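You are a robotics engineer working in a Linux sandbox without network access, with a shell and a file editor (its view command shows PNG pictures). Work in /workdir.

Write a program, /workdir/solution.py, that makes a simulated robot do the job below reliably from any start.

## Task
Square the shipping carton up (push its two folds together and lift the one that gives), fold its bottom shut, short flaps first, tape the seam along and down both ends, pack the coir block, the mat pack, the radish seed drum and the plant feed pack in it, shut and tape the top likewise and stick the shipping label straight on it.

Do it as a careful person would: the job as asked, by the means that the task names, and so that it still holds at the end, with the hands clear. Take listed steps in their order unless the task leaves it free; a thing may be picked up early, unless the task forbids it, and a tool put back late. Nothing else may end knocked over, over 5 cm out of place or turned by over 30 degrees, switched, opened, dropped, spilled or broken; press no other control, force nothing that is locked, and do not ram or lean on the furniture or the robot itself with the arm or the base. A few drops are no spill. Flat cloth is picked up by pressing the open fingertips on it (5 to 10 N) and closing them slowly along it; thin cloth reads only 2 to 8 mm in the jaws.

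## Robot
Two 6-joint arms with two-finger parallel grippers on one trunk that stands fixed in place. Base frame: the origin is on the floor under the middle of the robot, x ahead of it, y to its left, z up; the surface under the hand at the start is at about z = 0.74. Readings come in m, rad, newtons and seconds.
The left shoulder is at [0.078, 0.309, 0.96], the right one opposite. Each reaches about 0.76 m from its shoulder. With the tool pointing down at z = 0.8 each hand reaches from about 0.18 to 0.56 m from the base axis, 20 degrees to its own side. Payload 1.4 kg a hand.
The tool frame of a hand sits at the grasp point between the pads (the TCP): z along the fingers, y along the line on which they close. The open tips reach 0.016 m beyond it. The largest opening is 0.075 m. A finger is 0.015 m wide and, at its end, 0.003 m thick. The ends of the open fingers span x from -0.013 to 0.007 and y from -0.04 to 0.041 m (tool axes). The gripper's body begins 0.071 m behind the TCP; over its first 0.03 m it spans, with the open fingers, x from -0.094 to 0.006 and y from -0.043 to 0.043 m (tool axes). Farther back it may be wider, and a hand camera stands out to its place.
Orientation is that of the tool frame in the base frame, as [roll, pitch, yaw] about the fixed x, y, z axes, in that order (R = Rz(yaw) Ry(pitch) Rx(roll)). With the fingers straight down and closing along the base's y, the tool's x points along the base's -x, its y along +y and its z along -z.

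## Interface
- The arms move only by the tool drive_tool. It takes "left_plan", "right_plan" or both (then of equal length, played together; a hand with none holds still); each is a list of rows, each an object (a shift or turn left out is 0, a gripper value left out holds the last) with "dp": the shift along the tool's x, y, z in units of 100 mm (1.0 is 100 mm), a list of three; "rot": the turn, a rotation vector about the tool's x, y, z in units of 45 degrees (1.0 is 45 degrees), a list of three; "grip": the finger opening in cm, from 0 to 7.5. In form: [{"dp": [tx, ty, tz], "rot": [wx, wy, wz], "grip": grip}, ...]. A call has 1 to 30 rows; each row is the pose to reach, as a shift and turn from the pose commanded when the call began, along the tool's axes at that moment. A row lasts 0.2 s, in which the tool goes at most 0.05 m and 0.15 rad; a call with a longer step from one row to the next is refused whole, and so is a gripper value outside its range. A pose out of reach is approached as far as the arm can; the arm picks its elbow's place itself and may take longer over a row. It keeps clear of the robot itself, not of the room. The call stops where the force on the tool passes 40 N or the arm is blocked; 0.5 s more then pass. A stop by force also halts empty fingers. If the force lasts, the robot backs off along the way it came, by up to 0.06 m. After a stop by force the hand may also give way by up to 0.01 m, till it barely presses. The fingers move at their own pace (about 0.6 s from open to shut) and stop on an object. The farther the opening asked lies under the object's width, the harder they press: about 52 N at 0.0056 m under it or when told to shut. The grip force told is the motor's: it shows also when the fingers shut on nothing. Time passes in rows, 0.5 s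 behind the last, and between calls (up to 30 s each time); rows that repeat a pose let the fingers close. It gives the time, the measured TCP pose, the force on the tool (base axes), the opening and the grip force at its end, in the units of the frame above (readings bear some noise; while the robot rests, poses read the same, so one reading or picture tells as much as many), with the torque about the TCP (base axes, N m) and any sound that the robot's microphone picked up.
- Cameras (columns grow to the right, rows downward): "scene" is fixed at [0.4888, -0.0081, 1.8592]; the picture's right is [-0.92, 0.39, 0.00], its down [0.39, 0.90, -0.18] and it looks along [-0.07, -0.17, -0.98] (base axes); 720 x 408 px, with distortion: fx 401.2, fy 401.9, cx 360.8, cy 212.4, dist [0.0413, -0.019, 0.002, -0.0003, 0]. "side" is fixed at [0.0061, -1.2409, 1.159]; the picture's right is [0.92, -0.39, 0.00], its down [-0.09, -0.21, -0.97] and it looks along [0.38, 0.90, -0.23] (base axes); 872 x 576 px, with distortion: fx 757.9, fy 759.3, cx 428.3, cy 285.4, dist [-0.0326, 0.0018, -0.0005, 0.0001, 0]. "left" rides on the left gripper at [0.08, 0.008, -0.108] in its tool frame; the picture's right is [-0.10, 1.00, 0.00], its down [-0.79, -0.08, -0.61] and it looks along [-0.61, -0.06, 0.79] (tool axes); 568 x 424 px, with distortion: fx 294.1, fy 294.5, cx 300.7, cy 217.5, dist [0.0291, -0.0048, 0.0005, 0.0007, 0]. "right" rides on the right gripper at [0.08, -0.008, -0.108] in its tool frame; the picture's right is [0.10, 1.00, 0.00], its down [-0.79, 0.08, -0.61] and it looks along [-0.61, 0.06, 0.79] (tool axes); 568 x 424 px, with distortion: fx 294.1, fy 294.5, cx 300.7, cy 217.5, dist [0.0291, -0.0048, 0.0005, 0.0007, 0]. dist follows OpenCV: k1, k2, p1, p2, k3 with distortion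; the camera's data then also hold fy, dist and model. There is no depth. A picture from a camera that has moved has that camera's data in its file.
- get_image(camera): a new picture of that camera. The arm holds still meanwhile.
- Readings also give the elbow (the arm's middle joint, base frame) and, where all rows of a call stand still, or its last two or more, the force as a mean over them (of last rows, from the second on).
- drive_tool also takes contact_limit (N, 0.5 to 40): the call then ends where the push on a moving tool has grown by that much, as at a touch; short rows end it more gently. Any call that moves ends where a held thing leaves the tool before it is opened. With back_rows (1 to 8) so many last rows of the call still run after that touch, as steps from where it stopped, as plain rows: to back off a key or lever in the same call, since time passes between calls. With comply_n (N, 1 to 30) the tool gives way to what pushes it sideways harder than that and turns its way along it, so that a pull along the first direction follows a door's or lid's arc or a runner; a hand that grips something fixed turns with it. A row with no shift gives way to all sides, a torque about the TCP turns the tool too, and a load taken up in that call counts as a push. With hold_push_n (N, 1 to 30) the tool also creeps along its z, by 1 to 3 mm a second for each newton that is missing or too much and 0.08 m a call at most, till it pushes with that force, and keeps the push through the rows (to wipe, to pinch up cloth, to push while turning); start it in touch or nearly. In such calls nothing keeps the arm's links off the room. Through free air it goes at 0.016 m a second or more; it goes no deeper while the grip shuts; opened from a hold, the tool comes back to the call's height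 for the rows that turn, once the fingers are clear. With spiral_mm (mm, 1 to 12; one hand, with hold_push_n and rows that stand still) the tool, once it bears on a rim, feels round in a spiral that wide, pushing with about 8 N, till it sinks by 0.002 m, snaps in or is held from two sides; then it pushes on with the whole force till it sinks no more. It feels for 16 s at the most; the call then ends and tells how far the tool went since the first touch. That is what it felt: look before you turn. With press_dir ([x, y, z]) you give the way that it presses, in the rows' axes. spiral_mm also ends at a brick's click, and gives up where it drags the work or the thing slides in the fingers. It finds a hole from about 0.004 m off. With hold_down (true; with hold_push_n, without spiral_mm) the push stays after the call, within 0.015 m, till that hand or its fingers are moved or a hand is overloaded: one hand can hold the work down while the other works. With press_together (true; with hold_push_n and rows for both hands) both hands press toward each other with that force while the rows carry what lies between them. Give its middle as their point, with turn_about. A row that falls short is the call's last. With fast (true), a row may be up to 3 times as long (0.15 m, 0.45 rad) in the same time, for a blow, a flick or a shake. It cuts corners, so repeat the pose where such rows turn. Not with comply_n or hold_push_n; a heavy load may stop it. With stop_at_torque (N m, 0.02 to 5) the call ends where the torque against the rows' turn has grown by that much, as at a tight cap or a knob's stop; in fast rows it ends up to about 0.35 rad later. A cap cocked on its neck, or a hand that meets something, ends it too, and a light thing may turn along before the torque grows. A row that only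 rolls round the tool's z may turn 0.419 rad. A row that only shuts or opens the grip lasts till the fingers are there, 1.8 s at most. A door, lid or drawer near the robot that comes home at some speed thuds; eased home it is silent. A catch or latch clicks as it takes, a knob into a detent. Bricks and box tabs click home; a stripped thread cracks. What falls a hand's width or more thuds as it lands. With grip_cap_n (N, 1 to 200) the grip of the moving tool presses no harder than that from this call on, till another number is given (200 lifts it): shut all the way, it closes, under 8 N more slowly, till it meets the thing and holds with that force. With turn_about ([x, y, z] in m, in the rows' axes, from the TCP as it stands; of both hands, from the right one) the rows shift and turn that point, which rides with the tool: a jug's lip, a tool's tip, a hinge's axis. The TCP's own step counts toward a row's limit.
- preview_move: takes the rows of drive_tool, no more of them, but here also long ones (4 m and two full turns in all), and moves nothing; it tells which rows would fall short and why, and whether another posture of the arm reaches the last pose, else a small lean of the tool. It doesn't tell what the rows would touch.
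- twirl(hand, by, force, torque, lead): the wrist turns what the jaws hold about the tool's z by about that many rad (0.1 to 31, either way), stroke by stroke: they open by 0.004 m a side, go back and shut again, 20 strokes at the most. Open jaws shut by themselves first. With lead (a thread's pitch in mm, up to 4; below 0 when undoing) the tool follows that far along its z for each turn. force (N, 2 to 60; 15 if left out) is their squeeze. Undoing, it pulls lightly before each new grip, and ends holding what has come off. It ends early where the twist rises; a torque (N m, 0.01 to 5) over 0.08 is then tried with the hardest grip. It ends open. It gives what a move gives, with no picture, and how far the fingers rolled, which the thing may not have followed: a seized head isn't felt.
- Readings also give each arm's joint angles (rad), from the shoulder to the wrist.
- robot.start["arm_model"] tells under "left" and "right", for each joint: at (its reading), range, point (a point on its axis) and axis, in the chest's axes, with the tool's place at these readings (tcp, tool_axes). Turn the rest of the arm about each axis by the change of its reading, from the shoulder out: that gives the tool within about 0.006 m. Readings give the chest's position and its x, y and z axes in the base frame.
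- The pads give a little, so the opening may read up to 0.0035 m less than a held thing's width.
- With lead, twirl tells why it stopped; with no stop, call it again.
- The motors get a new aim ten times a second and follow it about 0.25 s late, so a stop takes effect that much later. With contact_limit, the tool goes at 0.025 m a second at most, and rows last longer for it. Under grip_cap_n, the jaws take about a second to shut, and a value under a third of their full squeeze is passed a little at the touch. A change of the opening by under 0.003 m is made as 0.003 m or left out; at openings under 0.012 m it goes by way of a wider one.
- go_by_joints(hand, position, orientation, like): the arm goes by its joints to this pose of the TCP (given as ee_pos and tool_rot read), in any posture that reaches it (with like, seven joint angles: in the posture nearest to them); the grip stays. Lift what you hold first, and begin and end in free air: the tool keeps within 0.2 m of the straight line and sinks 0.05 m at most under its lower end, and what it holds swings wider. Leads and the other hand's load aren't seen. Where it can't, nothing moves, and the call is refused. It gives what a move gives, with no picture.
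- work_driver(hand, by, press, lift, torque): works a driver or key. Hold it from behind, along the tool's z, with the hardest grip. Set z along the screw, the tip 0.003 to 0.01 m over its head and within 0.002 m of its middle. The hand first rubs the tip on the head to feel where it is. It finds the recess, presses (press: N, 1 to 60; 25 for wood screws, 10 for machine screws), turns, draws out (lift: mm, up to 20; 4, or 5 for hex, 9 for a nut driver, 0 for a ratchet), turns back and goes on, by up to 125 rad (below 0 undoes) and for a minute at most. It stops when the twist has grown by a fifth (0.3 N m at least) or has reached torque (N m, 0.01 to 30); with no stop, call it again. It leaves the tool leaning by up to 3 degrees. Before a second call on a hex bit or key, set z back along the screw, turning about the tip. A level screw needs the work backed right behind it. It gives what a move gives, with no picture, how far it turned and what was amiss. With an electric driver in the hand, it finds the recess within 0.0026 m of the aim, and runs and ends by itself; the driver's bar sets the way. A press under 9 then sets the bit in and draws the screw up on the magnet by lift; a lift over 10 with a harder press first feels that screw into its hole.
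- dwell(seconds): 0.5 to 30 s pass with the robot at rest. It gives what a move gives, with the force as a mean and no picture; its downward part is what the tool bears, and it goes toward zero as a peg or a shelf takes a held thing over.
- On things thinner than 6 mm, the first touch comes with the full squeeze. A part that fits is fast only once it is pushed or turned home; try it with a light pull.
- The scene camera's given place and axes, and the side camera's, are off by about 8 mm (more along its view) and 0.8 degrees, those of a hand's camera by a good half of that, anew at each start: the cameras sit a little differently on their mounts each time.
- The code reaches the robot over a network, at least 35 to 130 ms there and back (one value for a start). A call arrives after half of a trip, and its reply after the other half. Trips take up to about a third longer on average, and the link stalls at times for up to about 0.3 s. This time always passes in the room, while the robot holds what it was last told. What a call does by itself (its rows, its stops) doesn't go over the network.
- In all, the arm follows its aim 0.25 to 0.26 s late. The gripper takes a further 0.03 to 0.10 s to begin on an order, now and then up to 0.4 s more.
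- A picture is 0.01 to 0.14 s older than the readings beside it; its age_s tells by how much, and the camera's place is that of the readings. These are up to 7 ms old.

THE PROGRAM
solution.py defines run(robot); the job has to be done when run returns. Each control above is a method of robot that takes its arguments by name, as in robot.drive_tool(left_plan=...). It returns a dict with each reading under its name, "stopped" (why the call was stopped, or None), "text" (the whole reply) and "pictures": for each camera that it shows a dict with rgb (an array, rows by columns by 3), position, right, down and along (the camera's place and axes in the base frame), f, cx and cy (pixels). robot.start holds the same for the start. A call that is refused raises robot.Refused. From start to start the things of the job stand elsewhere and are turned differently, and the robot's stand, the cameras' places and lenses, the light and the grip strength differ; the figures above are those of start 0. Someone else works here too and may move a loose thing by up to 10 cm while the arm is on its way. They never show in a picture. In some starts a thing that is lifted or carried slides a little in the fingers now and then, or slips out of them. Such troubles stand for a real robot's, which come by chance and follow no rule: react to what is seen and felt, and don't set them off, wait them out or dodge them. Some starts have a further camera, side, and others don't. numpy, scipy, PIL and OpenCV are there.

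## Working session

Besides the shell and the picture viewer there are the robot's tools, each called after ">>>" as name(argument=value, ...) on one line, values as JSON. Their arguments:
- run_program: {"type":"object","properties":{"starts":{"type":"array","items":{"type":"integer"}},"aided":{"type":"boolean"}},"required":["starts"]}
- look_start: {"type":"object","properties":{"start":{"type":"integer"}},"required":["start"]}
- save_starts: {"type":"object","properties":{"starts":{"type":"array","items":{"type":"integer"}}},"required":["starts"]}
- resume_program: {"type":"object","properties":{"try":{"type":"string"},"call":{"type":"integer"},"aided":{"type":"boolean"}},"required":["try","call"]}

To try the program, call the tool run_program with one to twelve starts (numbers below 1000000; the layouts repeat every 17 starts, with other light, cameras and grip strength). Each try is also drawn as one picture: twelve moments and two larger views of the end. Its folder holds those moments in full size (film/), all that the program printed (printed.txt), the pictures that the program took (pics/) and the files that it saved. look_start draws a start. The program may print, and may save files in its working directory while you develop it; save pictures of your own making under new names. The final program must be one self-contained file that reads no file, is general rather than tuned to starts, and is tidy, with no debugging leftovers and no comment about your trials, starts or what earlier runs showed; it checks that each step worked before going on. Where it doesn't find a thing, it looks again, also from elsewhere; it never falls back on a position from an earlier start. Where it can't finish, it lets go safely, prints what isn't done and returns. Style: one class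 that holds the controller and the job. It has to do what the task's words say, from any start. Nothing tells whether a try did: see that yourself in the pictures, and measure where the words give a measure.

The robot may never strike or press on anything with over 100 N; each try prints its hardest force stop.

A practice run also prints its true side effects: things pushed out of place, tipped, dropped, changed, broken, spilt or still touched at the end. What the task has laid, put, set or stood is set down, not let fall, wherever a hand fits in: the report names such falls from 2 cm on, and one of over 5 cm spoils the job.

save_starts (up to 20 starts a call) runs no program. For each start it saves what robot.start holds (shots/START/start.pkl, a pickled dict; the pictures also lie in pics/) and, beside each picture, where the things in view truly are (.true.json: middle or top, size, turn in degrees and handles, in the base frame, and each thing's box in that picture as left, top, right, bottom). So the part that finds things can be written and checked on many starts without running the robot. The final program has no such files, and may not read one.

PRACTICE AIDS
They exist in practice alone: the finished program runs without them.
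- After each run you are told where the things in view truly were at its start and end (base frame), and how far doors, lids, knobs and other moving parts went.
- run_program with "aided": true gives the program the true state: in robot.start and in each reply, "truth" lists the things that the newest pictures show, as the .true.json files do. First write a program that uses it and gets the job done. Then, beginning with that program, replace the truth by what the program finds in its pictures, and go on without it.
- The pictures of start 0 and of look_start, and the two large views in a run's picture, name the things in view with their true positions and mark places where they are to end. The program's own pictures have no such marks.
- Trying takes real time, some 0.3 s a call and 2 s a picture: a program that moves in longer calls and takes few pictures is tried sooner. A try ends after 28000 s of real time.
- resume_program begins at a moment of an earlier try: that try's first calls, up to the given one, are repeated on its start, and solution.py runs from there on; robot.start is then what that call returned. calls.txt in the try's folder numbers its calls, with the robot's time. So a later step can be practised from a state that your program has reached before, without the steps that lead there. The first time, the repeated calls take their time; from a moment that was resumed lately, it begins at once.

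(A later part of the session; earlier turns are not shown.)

View /workdir/v/a.png

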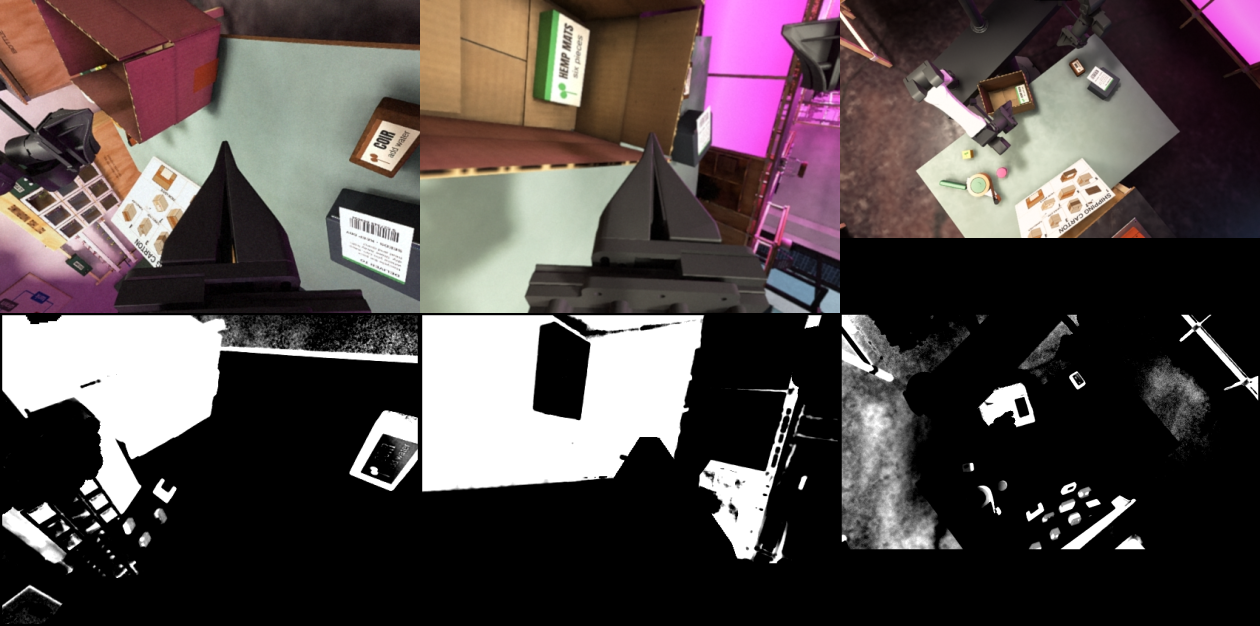

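```bash
cd /workdir && export OMP_NUM_THREADS=1; cat > e108.py <<'E'
from ed import *
sub('''        def anywhere(guess):
''','''        def anywhere(guess, some=views):
''')
sub('''            found = search(views, [("card", points @ guess.R.T)]''','''            found = search(some, [("card", points @ guess.R.T)]''')
sub('''            if max(fit.score for fit in fits) < 0.65:
''','''            if max(fit.score for fit in fits) < 0.65:
                fits += [anywhere(guess, views[-1:]) for guess in guesses]
''')
E
python3 e108.py; grep -n "coir\|^>>" runs/107_start88/log.txt | cut -c1-130 | head -70
```

```text
9:   spot coir 0.86/1.0 err -1,4,0 0
47:   spot coir 0.86/1.0 err 0,1,1 -0
55:>> moving the coir block aside
58:   confirm coir 0.90/1.0 err 1,2,1 1
78:   spot coir 0.87/1.0 err -1,1,1 -0
84:   spot coir 0.87/1.0 err 0,1,1 1
86:   spot coir 0.87/1.0 err 0,1,1 2
87:== 111 moving the coir block aside
90:>> moving the coir block aside
93:   confirm coir 0.93/1.0 err -3,3,1 1
98:TROUBLE the coir block is not in the fingers relocate:1968 pick:1843 grasp:1835
111:   spot coir 0.89/1.0 err -1,1,1 1
117:   spot coir 0.88/1.0 err -1,1,1 1
119:   spot coir 0.88/1.0 err 0,1,1 -1
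120:== 141 moving the coir block aside
123:>> moving the mat pack aside
140:   spot coir 0.89/1.0 err -1,1,1 2
147:>> laying the tape gun ready
165:   spot coir 0.88/1.0 err -1,1,1 1
172:>> sliding the carton
185:   spot coir 0.89/1.0 err -1,1,1 1
193:>> squaring the carton
235:   spot coir 0.71/1.0 SIZE 32,52,85 err -27,-23,1 -6
243:>> standing the carton bottom up at -90 degrees
270:   spot coir 0.90/1.0 err 0,1,1 -0
278:>> standing the carton bottom up at -90 degrees
304:   spot coir 0.68/0.7 NO SIZE 32,52,85 err -29,-23,1 -4
305:   spot coir 0.68/0.7 NO SIZE 32,52,85 err -29,-23,1 -4
313:>> folding the bottom's short flaps
349:   spot coir 0.70/0.7 NO SIZE 32,52,85 err -28,-23,1 2
350:   spot coir 0.70/0.7 NO SIZE 32,52,85 err -28,-23,1 2
358:>> standing the carton bottom up at -24 degrees
383:   spot coir 0.73/0.8 SIZE 32,52,85 err -23,-22,1 -5
390:>> folding the bottom's long flaps
418:   spot coir 0.63/0.7 NO SIZE 85,32,52 err 45,140,1 34
419:   spot coir 0.84/1.0 err -2,3,1 0
427:>> taping the bottom
529:   spot coir 0.63/0.7 NO SIZE 85,32,52 err 45,140,1 34
530:   spot coir 0.86/1.0 err 1,0,1 -0
537:>> tipping the carton onto its end
560:   spot coir 0.82/0.8 err -2,0,1 2
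567:>> tipping the carton onto its bottom
606:   spot coir 0.82/0.9 err -2,1,1 2
613:>> standing the carton top up at -90 degrees
635:   spot coir 0.89/1.0 err -1,1,1 -1
641:>> standing the carton top up at -90 degrees
668:   spot coir 0.77/0.8 err -1,1,1 -0
674:>> packing the mat pack
699:   spot coir 0.77/0.8 err 0,1,1 -1
704:>> packing the coir block
710:   confirm coir 0.81/1.0 NO err 10,13,-6 4
711:   spot coir 0.96/1.0 err 0,3,1 -0
712:TROUBLE the coir block has moved pack:2011 relocate:1968 pick:1841 confirm:1296
726:   spot coir 0.77/0.8 err -1,1,1 0
729:== 576 packing the coir block
731:>> packing the coir block
737:   confirm coir 0.98/1.0 err -1,3,1 -0
752:   spot coir 0.55/0.6 NO SIZE 85,32,52 err -28,108,1 -83
753:   spot coir 0.82/1.0 err -3,-2,1 0
756:== 597 packing the coir block
758:>> packing the coir block
764:   confirm coir 0.96/1.0 err 0,0,1 -0
786:== 623 packing the coir block
788:>> packing the radish seed drum
814:>> packing the plant feed pack
839:>> folding the top's short flaps
877:>> standing the carton top up at -24 degrees
905:>> folding the top's long flaps
934:>> taping the top
1038:>> putting the tape gun back
```

```bash
cd /workdir && export OMP_NUM_THREADS=1; sed -n '537,590p' runs/107_start88/log.txt | grep -v spot | cut -c1-150; cat > t5.py <<'E'
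from off import *
V=[f for f in views('107_start88') if 440<=int(f.split('view')[1][:4])<=476]
print([f.split('/')[-1] for f in V])
s,v=load(V[-1]); print({k:(t.p[:2],round(heading(t.R[:,0]))) for k,t in s.things.items()})
mont([load(f)[1].rgb for f in V][-6:],3,420)
E
python3 t5.py
```

```text
>> tipping the carton onto its end
turn [60] [12] [22] 0.153 0.054 [0.379, 0.015, 0.925] [0] 0.275 0.029
 428 838s L 456,76,861 e-2,-1,-1 r1 F-1,0,3 g0
 429 842s R 383,-150,849 e-4,-1,-7 r2 F2,-2,3 g75
   confirm 0.64/319 at 426,-36,868 y-18 w90 90,90,90,90 0,0,-3,-2 err 3,0,1 max 5
 435 846s L 455,77,857 e-3,0,-5 r1 F-9,-4,3 g0 R 388,-147,860 e2,2,4 r1 F-2,-1,-5 g75
 436 848s L 445,52,856 e-5,-1,-5 r2 F7,13,-4 g0 R 393,-125,862 e-1,1,6 r2 F-9,-17,5 g75
      box b:93,93,90,90 t:0,0,0,0 w88 [0.403, -0.111, 0.867] y-18 t90
 437 852s L 439,59,911 e-4,1,-11 r2 F12,11,-5 g0 R 392,-119,923 e6,1,6 r3 F-10,-9,2 g75
      box b:92,93,90,90 t:0,0,0,0 w88 [0.405, -0.105, 0.926] y-25 t98
 438 854s L 434,63,871 e-7,0,-5 r1 F0,9,2 g0 R 390,-118,870 e5,-2,-1 r2 F-9,-7,2 g75
      box b:92,93,90,90 t:0,0,0,0 w88 [0.4, -0.103, 0.867] y-103 t94
 439 856s L 431,64,848 e-10,1,-6 r3 F-6,8,4 g0 R 393,-117,859 e8,-1,10 r3 F-9,-7,4 g75
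      box b:92,93,90,90 t:0,0,0,0 w88 [0.402, -0.102, 0.857] y-101 t92
 440 857s L 439,66,847 e-2,3,-6 r0 F-6,-1,2 g0 R 389,-117,855 e3,-1,5 r2 F-3,-3,3 g75
      box b:92,93,90,90 t:0,0,0,0 w88 [0.398, -0.1, 0.852] y80 t90
 441 859s L 449,87,853 e0,0,0 r0 F-9,-4,3 g0 R 379,-139,850 e1,1,1 r1 F-5,4,4 g75
      box b:92,93,90,90 t:0,0,0,0 w88 [0.396, -0.1, 0.849] y73 t89
 442 862s R 344,-160,1011 e-1,1,2 r1 F0,-1,-4 g0
 443 865s L 341,126,1022 e-1,1,0 r1 F7,-1,2 g0
   carton 0.79/414 at 422,-27,851 y163 w90 90,90,90,90 -2,-4,2,-2 err 3,0,2 max 4
== 449 tipping the carton onto its end
   park True False [0.504, -0.54, 0.77] 51.838 0.06 0.0 0.38 0.052
>> tipping the carton onto its bottom
turn [60] [12] [22] 0.145 0.027 [0.342, -0.0, 0.94] [15] 0.226 0.031
 450 875s L 443,89,859 e-2,-1,-2 r0 F-2,1,3 g0
 451 879s R 369,-140,848 e-6,-2,-7 r2 F2,-2,4 g75
   confirm 0.74/269 at 418,-26,850 y162 w89 90,90,90,90 -6,-3,5,1 err -1,0,1 max 2
 457 883s L 446,91,862 e1,1,1 r1 F-9,-2,2 g0 R 375,-138,860 e1,0,4 r1 F-1,-1,-5 g75
 458 885s L 434,65,858 e-4,-1,-3 r1 F12,15,-3 g0 R 382,-112,863 e0,1,7 r2 F-9,-18,8 g75
      box b:92,93,90,90 t:0,0,0,0 w88 [0.403, -0.101, 0.849] y73 t89
 459 888s L 441,62,879 e-2,0,-6 r1 F-6,10,0 g0 R 391,-116,884 e5,0,4 r2 F-9,-9,2 g75
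      box b:92,93,90,90 t:0,0,0,0 w88 [0.399, -0.101, 0.864] y167 t94
 460 891s L 459,56,839 e5,-1,7 r1 F-5,10,3 g0 R 397,-118,828 e1,2,2 r2 F-10,-7,3 g75
      box b:92,93,90,90 t:0,0,0,0 w88 [0.389, -0.094, 0.813] y157 t87
 461 893s L 454,59,811 e0,3,0 r2 F14,14,-3 g0 R 402,-118,818 e5,2,13 r4 F-10,-7,6 g75
      box b:92,93,90,90 t:0,0,0,0 w88 [0.397, -0.097, 0.804] y161 t87
 462 894s L 456,62,806 e2,5,-5 r1 F9,4,-4 g0 R 400,-120,813 e3,0,9 r2 F-2,-3,4 g75
      box b:92,93,90,90 t:0,0,0,0 w88 [0.396, -0.098, 0.804] y161 t87
 463 896s L 461,80,815 e-1,-1,4 r0 F-10,-2,3 g0 R 389,-142,808 e0,2,4 r1 F-6,4,3 g75
      box b:92,93,90,90 t:0,0,0,0 w88 [0.401, -0.105, 0.791] y161 t79
 464 899s R 351,-186,954 e0,1,0 r1 F0,-1,-3 g0
 465 903s L 341,129,974 e-1,0,1 r1 F9,0,2 g0
   guesses [0.44, 0.32, 0.4, 0.24, 0.42, 0.23, 0.23] 0.442
      box b:92,92,90,90 t:0,0,0,0 w88 [0.401, -0.105, 0.791] y161 t79
   carton 0.44/450 at 427,-29,801 y162 w90 90,90,90,90 -1,-7,1,-2 err 4,4,-5 max 21
TROUBLE the carton is not to be made out observe:1266 find_carton:1255
['view0445_left.pk', 'view0447_right.pk', 'view0448_scene.pk', 'view0453_left.pk', 'view0455_right.pk', 'view0456_scene.pk', 'view0467_left.pk', 'view0469_right.pk', 'view0470_scene.pk']
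{'leaflet': (array([ 0.667, -0.058]), 9), 'carton': (array([ 0.425, -0.03 ]), 162), 'feeder': (array([0.411, 0.321]), -10), 'radish seed drum': (array([ 0.587, -0.251]), 159), 'plant feed pack': (array([ 0.596, -0.146]), -98), 'coir block': (array([0.569, 0.032]), 70), 'mat pack': (array([0.325, 0.175]), -25), 'gun': (array([ 0.504, -0.54 ]), 52)}
```

View /workdir/v/a.png

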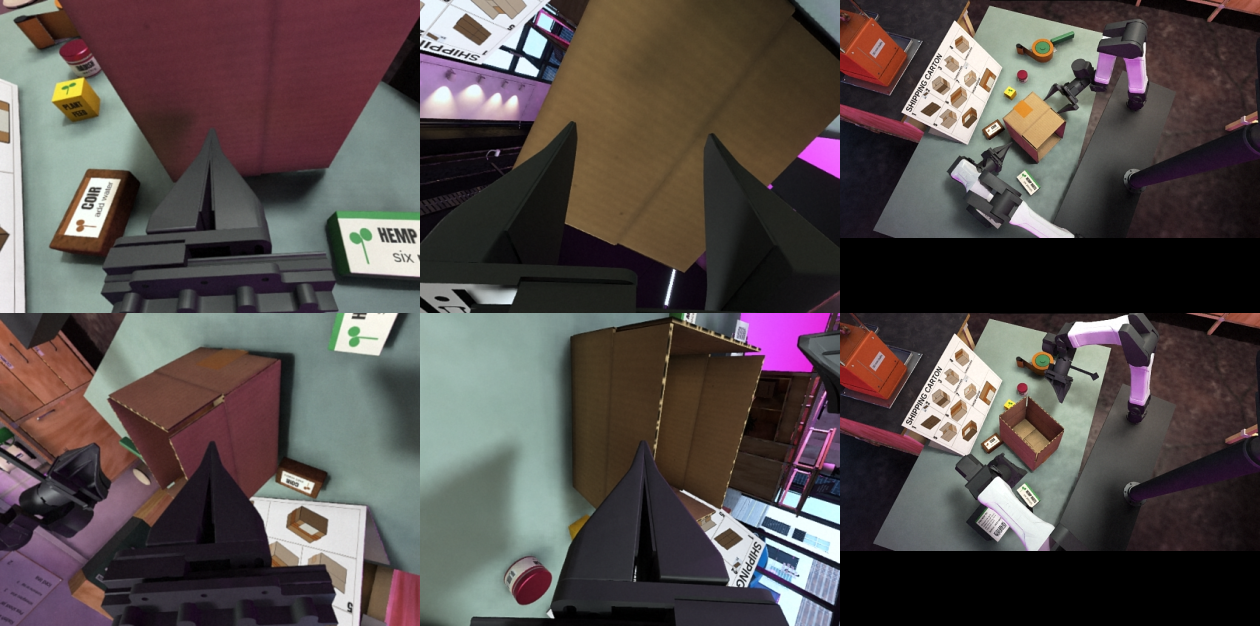

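```bash
cd /workdir && export OMP_NUM_THREADS=1; cat > e108.py <<'E'
from ed import *
sub('''        far = {good.kind for good in goods if self.reach_to(good.p) > 0.6} - self.moved
        return sorted((name for name in gaps if name in far or gaps[name] < 0.012 - 0.012 * self.tries[f"moving the {name} aside"]), key=gaps.get)
''','''        far = {good.kind for good in goods if self.reach_to(good.p) > 0.6 and not self.moved[good.kind]}
        wanted = {name: 0.012 - 0.009 * self.moved[name] - 0.003 * self.tries[f"moving the {name} aside"] for name in gaps}
        return sorted((name for name in gaps if name in far or gaps[name] < wanted[name]), key=gaps.get)
''')
sub('self.moved.add(name)','self.moved[name] += 1')
sub('self.taped, self.moved, self.fallen = set(), set(), set()','self.taped, self.fallen, self.moved = set(), set(), Counter()')
E
python3 e108.py; sed -i "s/s.moved=getattr(s,'moved',set())/s.moved=Counter(getattr(s,'moved',set()))/" off.py; cat src/60_carton.py
```

```text
    # ------------------------------------------------------------ squaring and turning the carton

    def lay_out(self, goal):
        """Slides the lying carton toward a goal: by pressing on it or, if it has opened, by a flap. A wide turn waits till it is there."""
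        carton, parts, runs = self.things["carton"], vec(0, 0, 0.25, 0.5, 0.75, 1, 1), {}
        if carton.angle > 15:
            return self.carry_carton(-1 if carton.R[0, 1] > 0 else 1, goal.p[:2], heading(goal.R[:, 0]), upright=False)
        turn = wrap(heading(goal.R[:, 0]) - heading(carton.R[:, 0]))
        turn *= abs(turn) < 70 or norm(goal.p - carton.p) < 0.1
        places, bulge = carton.p + parts[:, None] * (goal.p - carton.p), WIDTH / 2 * sin(max(carton.angle - 2, 0))
        above = vec(0.035 + bulge, *[-bulge] * 5, 0.035 + bulge)
        for hand, side in SIDE.items():
            tips = places + 0.1 * side * rot(Z, (parts - 0.5) * turn)[..., 1] + (0.007 + above)[:, None] * Z
            outward, (tilt, roll) = heading(tips - arm_foot(hand)), grid(range(0, 86, 5), range(-90, 91, 45))
            R = leaning(outward, tilt[:, None], outward + roll[:, None])
            runs[hand] = self.rate(hand, tips - R @ TIP, R, 0.0, ((tilt - 15) / 40) ** 2 + (roll / 90) ** 2,
                                   ("table",), ("carton", "arm"), spare=0.15)[0].ways
        self.travel(**{hand: run[0]._replace(grip=0.0) for hand, run in runs.items()})
        self.confirm("carton", *SIDE)
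        self.move(0.05, **{hand: [run[1], run[1]._replace(push=-9 * Z)] for hand, run in runs.items()})
        self.move(0.06, **{hand: [b._replace(push=3 * unit(b.p - a.p) - 9 * Z) for a, b in zip(run[1:], run[2:-1])]
                           for hand, run in runs.items()})
        self.move(0.06, **{hand: run[-2:] + [self.raised(hand, run[-1], 0.03)] for hand, run in runs.items()})
        self.note("carton", *[changed(carton, p=p, R=rot(Z, part * turn) @ carton.R) for p, part in zip(places, parts) if part])

    def square_up(self, keen=True):
        """Pushes the two folds together, lifts the one that gives, and bends the creases far enough to stay square.

        The fold gives most easily to a fingertip at the very crease (keen); the finger's flank needs more force, but less aim.
        """
        carton = self.things["carton"]
        u, yaw, first = carton.R[:, 0], heading(carton.R[:, 0]), float(carton.angle) if carton.angle > 5 else 2
        stopper, lifter = ("left", "right") if yaw < 0 else ("right", "left")
        fold = vec(*carton.p[:2], self.table_z + CARD) - ((LENGTH + WIDTH * cos(first)) / 2 + 0.01) * u
        roll, rest, rise, start = wrap(yaw + 90, 180), fold - 0.003 * u, 0.001 if keen else -0.003, max(first, 30)

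        def corner(angle):
            return fold + (LENGTH + WIDTH * cos(angle)) * u + WIDTH * sin(angle) * Z

        def opened(angle):
            return changed(carton, angle=angle, p=(fold + corner(angle)) / 2)

        def stop(angle, push=ZERO, off=ZERO):
            return by_tip(rest + off, leaning(yaw, 30 + angle / 7, roll), 0.0, push)

        def astride(angle, push=ZERO, off=ZERO):
            """One finger lies on the back wall, the other pushes the corner."""
            tilt = np.interp(angle, (10, 45, 110, 150), (12, 26, 28, 15))
            R, drop = leaning(yaw, -tilt, roll) @ rot(Y, -min(angle / 3, 15)), 0.06 * sin(tilt)
            beyond = max(-drop * sin(tilt) / cos(tilt), (CARD - (drop - CARD) * cos(angle)) / sin(angle))
            point = corner(angle) + (beyond - 0.03 * cos(tilt)) * u + (CARD - drop / 2) * Z - TIP_RADIUS * R[:, 2]
            return by_tip(point + off, R, 0.06, push)

        def beside(angle, push=ZERO, off=ZERO):
            R = leaning(yaw, -22 if keen else 3, roll) @ rot(Y, -min(angle / 3, 15))
            return by_tip(corner(angle) + (0.003 + angle / 15000) * u + (rise - angle / 15000) * Z + off, R, 0.0, push)

        def go(speed, stops=(), lifts=(), hold=0):
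            ways = {stopper: list(map(ease_stop, stops)), lifter: list(map(ease_lift, lifts))}
            self.move(speed, hold=hold, **{hand: some for hand, some in ways.items() if some})

        def bend(hold, angles, down=0.0, speed=0.05):
            forces = [np.clip(280 / angle, 4, 26) * unit(fold - corner(angle)) for angle in angles]
            go(speed, [stop(angle, -0.9 * (f @ u) * u - 4 * Z) for angle, f in zip(angles, forces)],
               [hold(angle, f - down * angle / 100 * Z) for angle, f in zip(angles, forces)])

        ease_stop = self.easer(stopper, [stop(2, off=0.05 * Z), stop(104)], range(-25, 1, 5))
        ease_lift = self.easer(lifter, [beside(2, off=0.05 * Z + 0.025 * u), beside(90), astride(90), astride(136)], range(-15, 1, 5))
        self.travel(**{stopper: ease_stop(stop(first, off=0.05 * (Z - sin(first) * u))),
                       lifter: ease_lift(beside(first, off=0.05 * Z + 0.025 * u) if first < start else astride(start, off=0.04 * (u + Z)))})
        self.confirm("carton", *SIDE)
        go(0.05, [stop(first, off=0.008 * Z)])
        for sink in (0.004, 0.003, 0.002):
            rest = self.tip(stopper) - sink * Z
            go(0.05, [stop(first, -4 * Z)])
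        if keen and first < 5:
            go(0.05, lifts=[beside(2, -force * Z, 0.025 * u - force / 1500 * Z) for force in (0, 4.5)])
            height = self.tip(lifter)[2] + 0.0095
            rise = height - corner(2)[2]
            for off in np.linspace(0.024, 0.004, 6):
                go(0.04, lifts=[beside(2, off=off * u)])
                rise += 0.7 * (height - self.tip(lifter)[2])
        elif first < start:
            go(0.05, lifts=[beside(first - 1, off=0.025 * u)])
        fold += ((rest - fold) @ u + 0.003) * u
        if first < start:
            go(0.04, [stop(first, 4 * u - 5 * Z)], [beside(first), beside(first, -9 * u)])
            if (self.pose(lifter).p - self.aim(lifter).p) @ u < -0.015:
                raise Trouble("the fingers have missed the fold")
            bend(beside, [first])
            bend(beside, [max(first, 11)], speed=0.02)
            bend(beside, [angle for angle in (15, 20, 30, 45, 60, 75, 90, 104) if angle > first])
            self.wait(6)
            go(0.1, [stop(2, -2 * Z)], [beside(angle, off=off * u) for angle, off in ((90, 0), (75, 0), (60, 0), (45, 0.003), (35, 0.03))])
            go(0.1, lifts=[beside(35, off=0.03 * u + 0.07 * Z), astride(55, off=0.03 * (u + Z))], hold=2)
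        go(0.06, lifts=[astride(start + 8, off=0.022 * u), astride(start, off=0.014 * u)])
        bend(astride, np.linspace(start, 100, 7), 4)
        go(0.1, [stop(60, off=0.05 * Z - 0.025 * u)])
        self.note("carton", *map(opened, (30, 50, 110)))
        self.stow(stopper, outward=35)
        go(0.05, lifts=[astride(angle, -u - 5 * Z) for angle in (112, 124, 136)])
        self.wait(15)
        go(0.06, lifts=[astride(angle, off=off * (u + Z)) for angle, off in ((130, 0), (110, 0.003), (95, 0.006), (85, 0.012), (80, 0.04))])
        self.note("carton", *map(opened, (135, 85)))

    def carry_carton(self, end, spot, yaw, upright=True):
        """Takes the carton by a long flap of one end and stands it, with that end up, at a spot or as nearly so as a hand can."""
        carton = self.things["carton"]
        opening, plates = end * carton.R[:, 1], carton_plates(carton)
        points = np.vstack([lattice(plate) for plate in plates.values()])
        axis, tip = unit(np.cross(opening, Z)), upright * np.arccos(min(opening[2], 1)) / DEG

        def plan(choice):
            (ease, hand, wall, turn), stages = choice, []
            shift, turn = spot + 0.03 * ease * unit(arm_foot(hand)[:2] - spot) - carton.p[:2], turn + SIDE[hand] * min(30 * ease, 40)
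            lifts = vec(0, 0.01, 0.015, 0.015, 0.012, 0, -0.002) + tip / 90 * vec(0, 0.008, 0.015, 0.03, 0.03, 0, 0)
            sags = vec(0, 5, 6, 6, 6, 5, 0) + tip / 90 * vec(13, 7, 3, 2, 1, 1, 0)
            for raised, part, lift, sag in zip((0, 0.3, 0.62, 0.85, 1, 1, 1), (0, 0.1, 0.3, 0.6, 1, 1, 1), lifts, sags):
                R = rot(Z, part * turn) @ rot(axis, raised * tip) @ carton.R
                glide = raised ** 4 * max(lift - 0.012, 0) * unit(R @ plates[wall].centre)
                p = vec(*carton.p[:2] + part * shift - glide[:2], self.table_z + lift - (points @ R[2]).min())
                stages.append(changed(carton, p=p, R=R, flaps=carton.flaps | {(wall, end): carton.flaps.get((wall, end), 0) - sag}))
            flaps = [placed([carton_plates(stage)[wall, end]], stage.p, stage.R)[0] for stage in stages[:1] + stages + stages[-1:]]
            pitch, flip = (a[:, None] for a in grid(range(-25, 71, 5), (0, 180)))
            slant, aside = -end * cos(flip) * pitch, cos(flip) * np.interp(pitch, (25, 50, 70), (0, 0.03, 0.022))
            along = FLAP / 2 + vec(0.035, *[-0.017] * len(stages), 0.03)
            axes = np.array([flap.axes for flap in flaps])
            p = np.array([flap.centre for flap in flaps]) + apply(axes, end * along[:, None] * Y + aside[..., None] * X)
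            p[:, :2] += carton.p - stages[0].p - tip / 9000 * Z
            cost = (slant[:, 0] / 50) ** 2 + (carton.flaps.get((wall, end), 0) / 20) ** 2 + abs(turn) / 180 + ease * (1.5 if tip > 45 else 6)
            best = self.rate(hand, p, axes @ rot(Z, slant) @ rot(X, 90 * end) @ rot(Z, flip), 0.04, cost, ignore=("carton", "arm"))[0]
            return changed(best, hand=hand, stages=stages)

        grasps = list(product(SIDE, [wall for wall in LONG if carton.R[2] @ plates[wall].centre > -0.03],
                              wrap(yaw - heading(carton.R[:, 0]) + vec(0, 180))))
        best = cheapest(lambda ease: cheapest(plan, [(ease, *grasp) for grasp in grasps]), (0, 1, 3), 2.5)
        log('   carry', best.hand, best.index // 2 * 5 - 25, best.index % 2, best.cost, best.room, best.gap, best.stages[-1].p)
        hand, (before, first, *ways, after) = best.hand, best.ways
        self.make_way(OTHER[hand], best.balls)
        self.travel(**{hand: before._replace(grip=0.04)})
        self.confirm("carton", hand)
        self.move(0.06, **{hand: first})
        self.set_grip(hand, 0)
        if self.gap(hand) < 0.001 and not self.rehearsal:
            raise Trouble("the flap is not in the fingers")
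        for way in ways[:-2]:
            self.move(0.1, **{hand: way})
        self.note("carton", *best.stages)
        self.move(0.04, **{hand: ways[-2:]})
        self.set_grip(hand, 0.04)
        self.move(**{hand: after})

    def tumble(self, work, turn=90, twist=0):
        """Squeezes the carton between its long walls and sets it at the work's spot, turned about the line between the hands.

        Two fingertips of the right hand drive it, the left hand is the pivot. They hold only if they stand nearly square on the card.
        """
        carton, parts = self.things["carton"], vec(0, 0, 0, 0.22, 0.5, 0.78, 1, 1, 1)
        yaw, late = wrap(heading(carton.R[:, 2]) - 45, 180) - 45, vec(0, 0, 0, 0.04, 0.12, 0.3, 0.6, 1, 1)
        frames = rot(Z, yaw + parts * ((150 * work.spot[1] - 14 if turn else work.yaw) - yaw))
        turned, across = frames @ rot(Y, parts * turn) @ frames[0].T @ carton.R, frames[..., 1]
        points = np.vstack([lattice(plate) for plate in carton_plates(carton).values()])
        lows = (turned @ points.T)[:, 2].min(1) - vec(0, 0, *[0.02] * 5, -0.002, -0.002)
        spot = work.spot + turn / 90 * max(-0.4 * work.spot[1] - 0.012, 0) * frames[-1, :2, 0]
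        middles = np.c_[carton.p[:2] + parts[:, None] * (spot - carton.p[:2]), self.table_z - lows]
        axles, reach = middles + 0.012 * turned[..., 1], (WIDTH / 2 + CARD + TIP_RADIUS + vec(0.025, *[0] * 7, 0.025)[:, None]) * across
        limits = {"ignore": ("carton", "arm"), "ample": 0.025, "spare": 0.25}
        start, first, last = (a[:, None] for a in grid(range(50, 91, 5), range(6, 27, 2), range(10, 31, 4)))
        R = frames @ rot(Y, start + parts * turn) @ rot(X, twist - 90) @ rot(Y, first + (last - first) * late)
        drive = self.rate("right", axles - reach - R @ TIP, R, 0.075, ((first / 14) ** 5 + (last / 18 - 1) ** 2)[:, 0], **limits)[0]
        way, tilt, roll, dip = (a[:, None] for a in grid(range(-90, -40, 10), range(40, 90, 10), range(0, 360, 15), (0, 15)))
        R = leaning(way, tilt - dip * late, roll)
        effort, R = (4 * R[:, 0, 1, 1]) ** 2 + (3 * R[:, 0, 1, 0] + 0.6) ** 2 + dip[:, 0] / 60, frames @ R
        pivot = self.rate("left", axles + reach - R @ TIP, R, 0.0, effort, **limits)[0]
        log('turn', start[drive.index], first[drive.index], last[drive.index], drive.room, drive.gap, -across[0] @ pivot.ways[0].R, dip[pivot.index], pivot.room, pivot.gap)

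        def ways(begin, end, force=0.0):
            return {hand: [Way(way.p, way.R, grip, -force * out) for way, out in zip(plan.ways, SIDE[hand] * across)][begin:end]
                    for hand, plan, grip in (("left", pivot, 0.0), ("right", drive, 0.075))}

        self.travel(**{hand: way for hand, (way,) in ways(0, 1).items()})
        self.confirm("carton", *SIDE)
        self.settle(*SIDE)
        for speed, *stage in (0.04, 1, 2, 12), (0.08, 2, 5, 12), (0.08, 5, 7, 12), (0.05, 7, 8, 12), (0.04, 7, 8), (0.06, 8, 9):
            self.move(speed, **ways(*stage))
        self.note("carton", *[changed(carton, p=p + 0.002 * Z, R=R) for p, R in zip(middles[1:-1], turned[1:-1])])

    # ------------------------------------------------------------ folding

    def lid(self):
        """The upper face of the standing carton: its middle, and axes along the seam (away), to its left and up."""
        carton = self.things["carton"]
        yaw = wrap(heading(carton.R[:, 0]) + 45, 180) - 45
        p, R = carton.p + (HEIGHT + CARD) / 2 * Z, rot(Z, yaw)
        return Record(p=p, R=R, yaw=yaw, end=1 if carton.R[2, 1] > 0 else -1, at=lambda *local: p + R @ vec(*local))

    def wall_toward(self, way):
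        carton = self.things["carton"]
        return max(WALLS, key=lambda wall: way @ carton.R @ carton_plates(carton)[wall].axes[:, 2])

    def with_flap(self, wall, angle):
        carton = self.things["carton"]
        return changed(carton, flaps={**carton.flaps, (wall, self.lid().end): angle})

    def on_flap(self, wall, angle, radius=0.055, off=0.0):
        """Where a fingertip is that touches a flap folded by angle, and the way that it pushes."""
        carton, end = self.with_flap(wall, angle), self.lid().end
        flap = placed([carton_plates(carton)[wall, end]], carton.p, carton.R)[0]
        return flap.centre + flap.axes @ vec(0, end * (radius - FLAP / 2), 0.006 + off), -flap.axes[:, 2]

    def fold_pair(self, walls, starts, deepest, force, way_at):
        """Both hands lead opposite flaps round their creases as hard as the card needs. The slower one gets the longer lever."""
        slower = first = min(starts.values())
        rises = vec(*[self.aim(hand).p[2] - self.pose(hand).p[2] for hand in walls])
        for stroke in range(14):
            target, ways, angles, lags = min(max(slower, first) + (22 if stroke else 12), deepest), {}, [], []
            for (hand, wall), rise in zip(walls.items(), rises):
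                push = force * min((target - first) / 25, 1) * self.on_flap(wall, (slower + 2 * target) / 3)[1]
                ways[hand] = way_at(hand, max(target, starts[hand]), 0, rise * max(cos(target), 0))._replace(push=push)
            self.move(0.05, **ways)
            for hand, wall in walls.items():
                aim, (hinge, inward) = max(target, starts[hand]), self.on_flap(wall, 0, 0, -0.006)
                arm = self.on_flap(wall, aim)[0] + self.pose(hand).p - ways[hand].p - hinge
                angles.append(np.arctan2(arm @ inward, arm[2]) / DEG + 6)
                lags.append(aim - angles[-1])
            slower, force = min(angles), np.clip(force + np.clip((max(lags) + np.mean(lags)) / 20, -1, 1.5), 2, 16)
            rises = np.clip(rises + (lags - np.mean(lags)) / 1000, -0.012, 0.012)
            log('   fold', np.round(angles), force, rises * 1000)
            if np.ptp(lags) > 25 or np.mean(angles) > deepest + 25:
                raise Trouble("a hand has lost its flap")
            if np.mean(angles) > deepest - max(5, 2.5 * (force - 7)):
                return
        raise Trouble("the flaps do not fold")

    def fold_flaps(self):
        """Folds the flaps on the left and right and holds them there a while, since the card springs back.

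        Each flap starts between open jaws, where the outer pad pushes it without sliding.
        """
        walls = {hand: self.wall_toward(side * Y) for hand, side in SIDE.items()}
        short = walls["left"] in SHORT
        deepest, seconds = (146 if self.packed else 156, 15) if short else (92, 10)
        starts = {hand: self.things["carton"].flaps.get((wall, self.lid().end), 0) for hand, wall in walls.items()}

        def plain(hand, angle, off=0.0, up=0.0):
            inward, side = heading(self.on_flap(walls[hand], 0)[1]), SIDE[hand]
            tilt = np.interp(angle, (100, 160), (18, 0)) if short else np.interp(angle, (15, 50), (18, 48))
            grip = np.interp(angle, (92, 110) if short else (64, 86), (0.04, 0)) * (up < 0.05)
            R = leaning(inward, tilt, inward + 90 * side) @ rot(Y, angle / 12 - 22)
            apart = ZERO if short else 0.015 * min(angle / 45, 1) * rot(Z, inward - 90)[:, 0]
            point = self.on_flap(walls[hand], angle, np.interp(angle, (90, 146), (0.06, 0.054)), off - 0.003)[0]
            return by_tip(point + up * Z - grip / 2 * side * R[:, 1] + apart, R, grip)

        def way_at(hand, *where):
            return eased[hand](plain(hand, *where))

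        eased = {hand: self.easer(hand, [plain(hand, 0, 0.015, 0.045), plain(hand, 50), plain(hand, deepest), plain(hand, deepest / 3, 0, 0.05)],
                                  range(-25, 16, 5), range(-20, 21, 10), range(-10, 11, 5)) for hand in SIDE}
        self.travel(**{hand: way_at(hand, start, 0.015, 0.045) for hand, start in starts.items()})
        self.confirm("carton", *SIDE)
        self.move(0.06, **{hand: way_at(hand, start, 0.015) for hand, start in starts.items()})
        self.fold_pair(walls, starts, deepest, 4.5 if short else 6.5, way_at)
        self.wait(seconds)
        self.move(0.08, **{hand: [way_at(hand, 0.7 * deepest)._replace(grip=0.0), way_at(hand, deepest / 3, 0, 0.05)] for hand in SIDE})
        for wall in walls.values():
            self.things["carton"] = changed(self.with_flap(wall, 0.6 * deepest), angle=88)

    def spread_flaps(self):
        """Bends the long flaps back from within, since they bar the short ones if they lean inward."""
        carton, ways = self.things["carton"], {}
        for hand, side in SIDE.items():
            wall = max(LONG, key=lambda wall: self.on_flap(wall, 0)[1] @ vec(-side, -side, 0))
            start = carton.flaps[wall, self.lid().end]
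            tips = np.array([self.on_flap(wall, angle, 0.06, off)[0] + up * Z for angle, off, up in
                             ((start, -0.026, 0.045), (start, -0.026, 0), (-16 - start / 4, -0.012, 0), (0, -0.02, 0), (0, -0.02, 0.045))])
            tilt, roll = grid(range(15, 50, 10), range(0, 360, 15))
            R = leaning(-90 * side, tilt[:, None], roll[:, None] + 0 * tips[:, 0])
            ways[hand] = self.rate(hand, tips - R @ TIP, R, 0.0, ((tilt - 35) / 20) ** 2 + sin(roll + 90 * side) ** 2, ("carton",))[0].ways
            ways[hand][2] = ways[hand][2]._replace(push=-3 * self.on_flap(wall, 0)[1])
            self.travel(**{hand: ways[hand][0]._replace(grip=0.0)})
        self.confirm("carton", *SIDE)
        self.move(0.05, **{hand: run[1:3] for hand, run in ways.items()})
        self.wait(8)
        self.move(0.06, **{hand: run[3:] for hand, run in ways.items()})
        for wall in LONG:
            self.things["carton"] = self.with_flap(wall, 0)

    def hold_flaps(self):
        """The left hand presses both long flaps down, one finger on each."""
        lid, carton = self.lid(), self.things["carton"]
        walls = [self.wall_toward(side * lid.R[:, 1]) for side in (1, -1)]
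        start = min(np.mean([carton.flaps[wall, lid.end] for wall in walls]), 60)

        def way_at(angle, force, up=0.0):
            a, b = (self.on_flap(wall, angle, 0.058)[0] for wall in walls)
            return by_tip((a + b) / 2 - 0.03 * lid.R[:, 0] + up * Z, lid.R @ leaning(0, 25, 0), min(norm(a - b) - 0.004, 0.075), -force * Z)

        ways = [way_at(start, 0, 0.03)._replace(grip=0.075)] + [way_at(start + part * (90 - start), 20 * part) for part in np.linspace(0, 1, 4)]
        above, *ways = map(self.easer("left", ways, range(-40, 11, 5), range(-20, 21, 10), range(-10, 11, 5)), ways)
        self.travel(left=above)
        self.confirm("carton", "left")
        self.sight_roller()
        self.move(0.04, left=ways)
        self.things["carton"] = changed(carton, flaps=carton.flaps | {(wall, lid.end): 90 for wall in WALLS})
```

```bash
cd /workdir && export OMP_NUM_THREADS=1; cat > e108.py <<'E'
from ed import *
sub('''            if folded(LONG) and astray > (4 if self.tries[f"taping the {part}"] < 2 else 1.5) and self.tries["setting the carton straight"] < 2:
                return "setting the carton straight", self.tumble, self.work, 0
''','''            setting, standing = f"setting the carton straight, {part} up", f"standing the carton {part} up at {yaw:.0f} degrees"
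            if folded(LONG) and astray > (4 if self.tries[f"taping the {part}"] < 2 else 1.5) and self.tries[setting] <= 2 * self.tries[standing]:
                return setting, self.tumble, self.work, 0
''')
sub('''                return f"standing the carton {part} up at {yaw:.0f} degrees", self.carry_carton, end, self.work.spot, yaw''','''                return standing, self.carry_carton, end, self.work.spot, yaw''')
E
python3 e108.py; ./mk - && timeout 570 ./dry.py 4 2>&1 | grep -i ">>\|TROUBLE\|EXC\|error\|packed\|Stopped\|While" | cut -c1-160 | head -20
```

```text
The carton is packed, taped and labelled.
```

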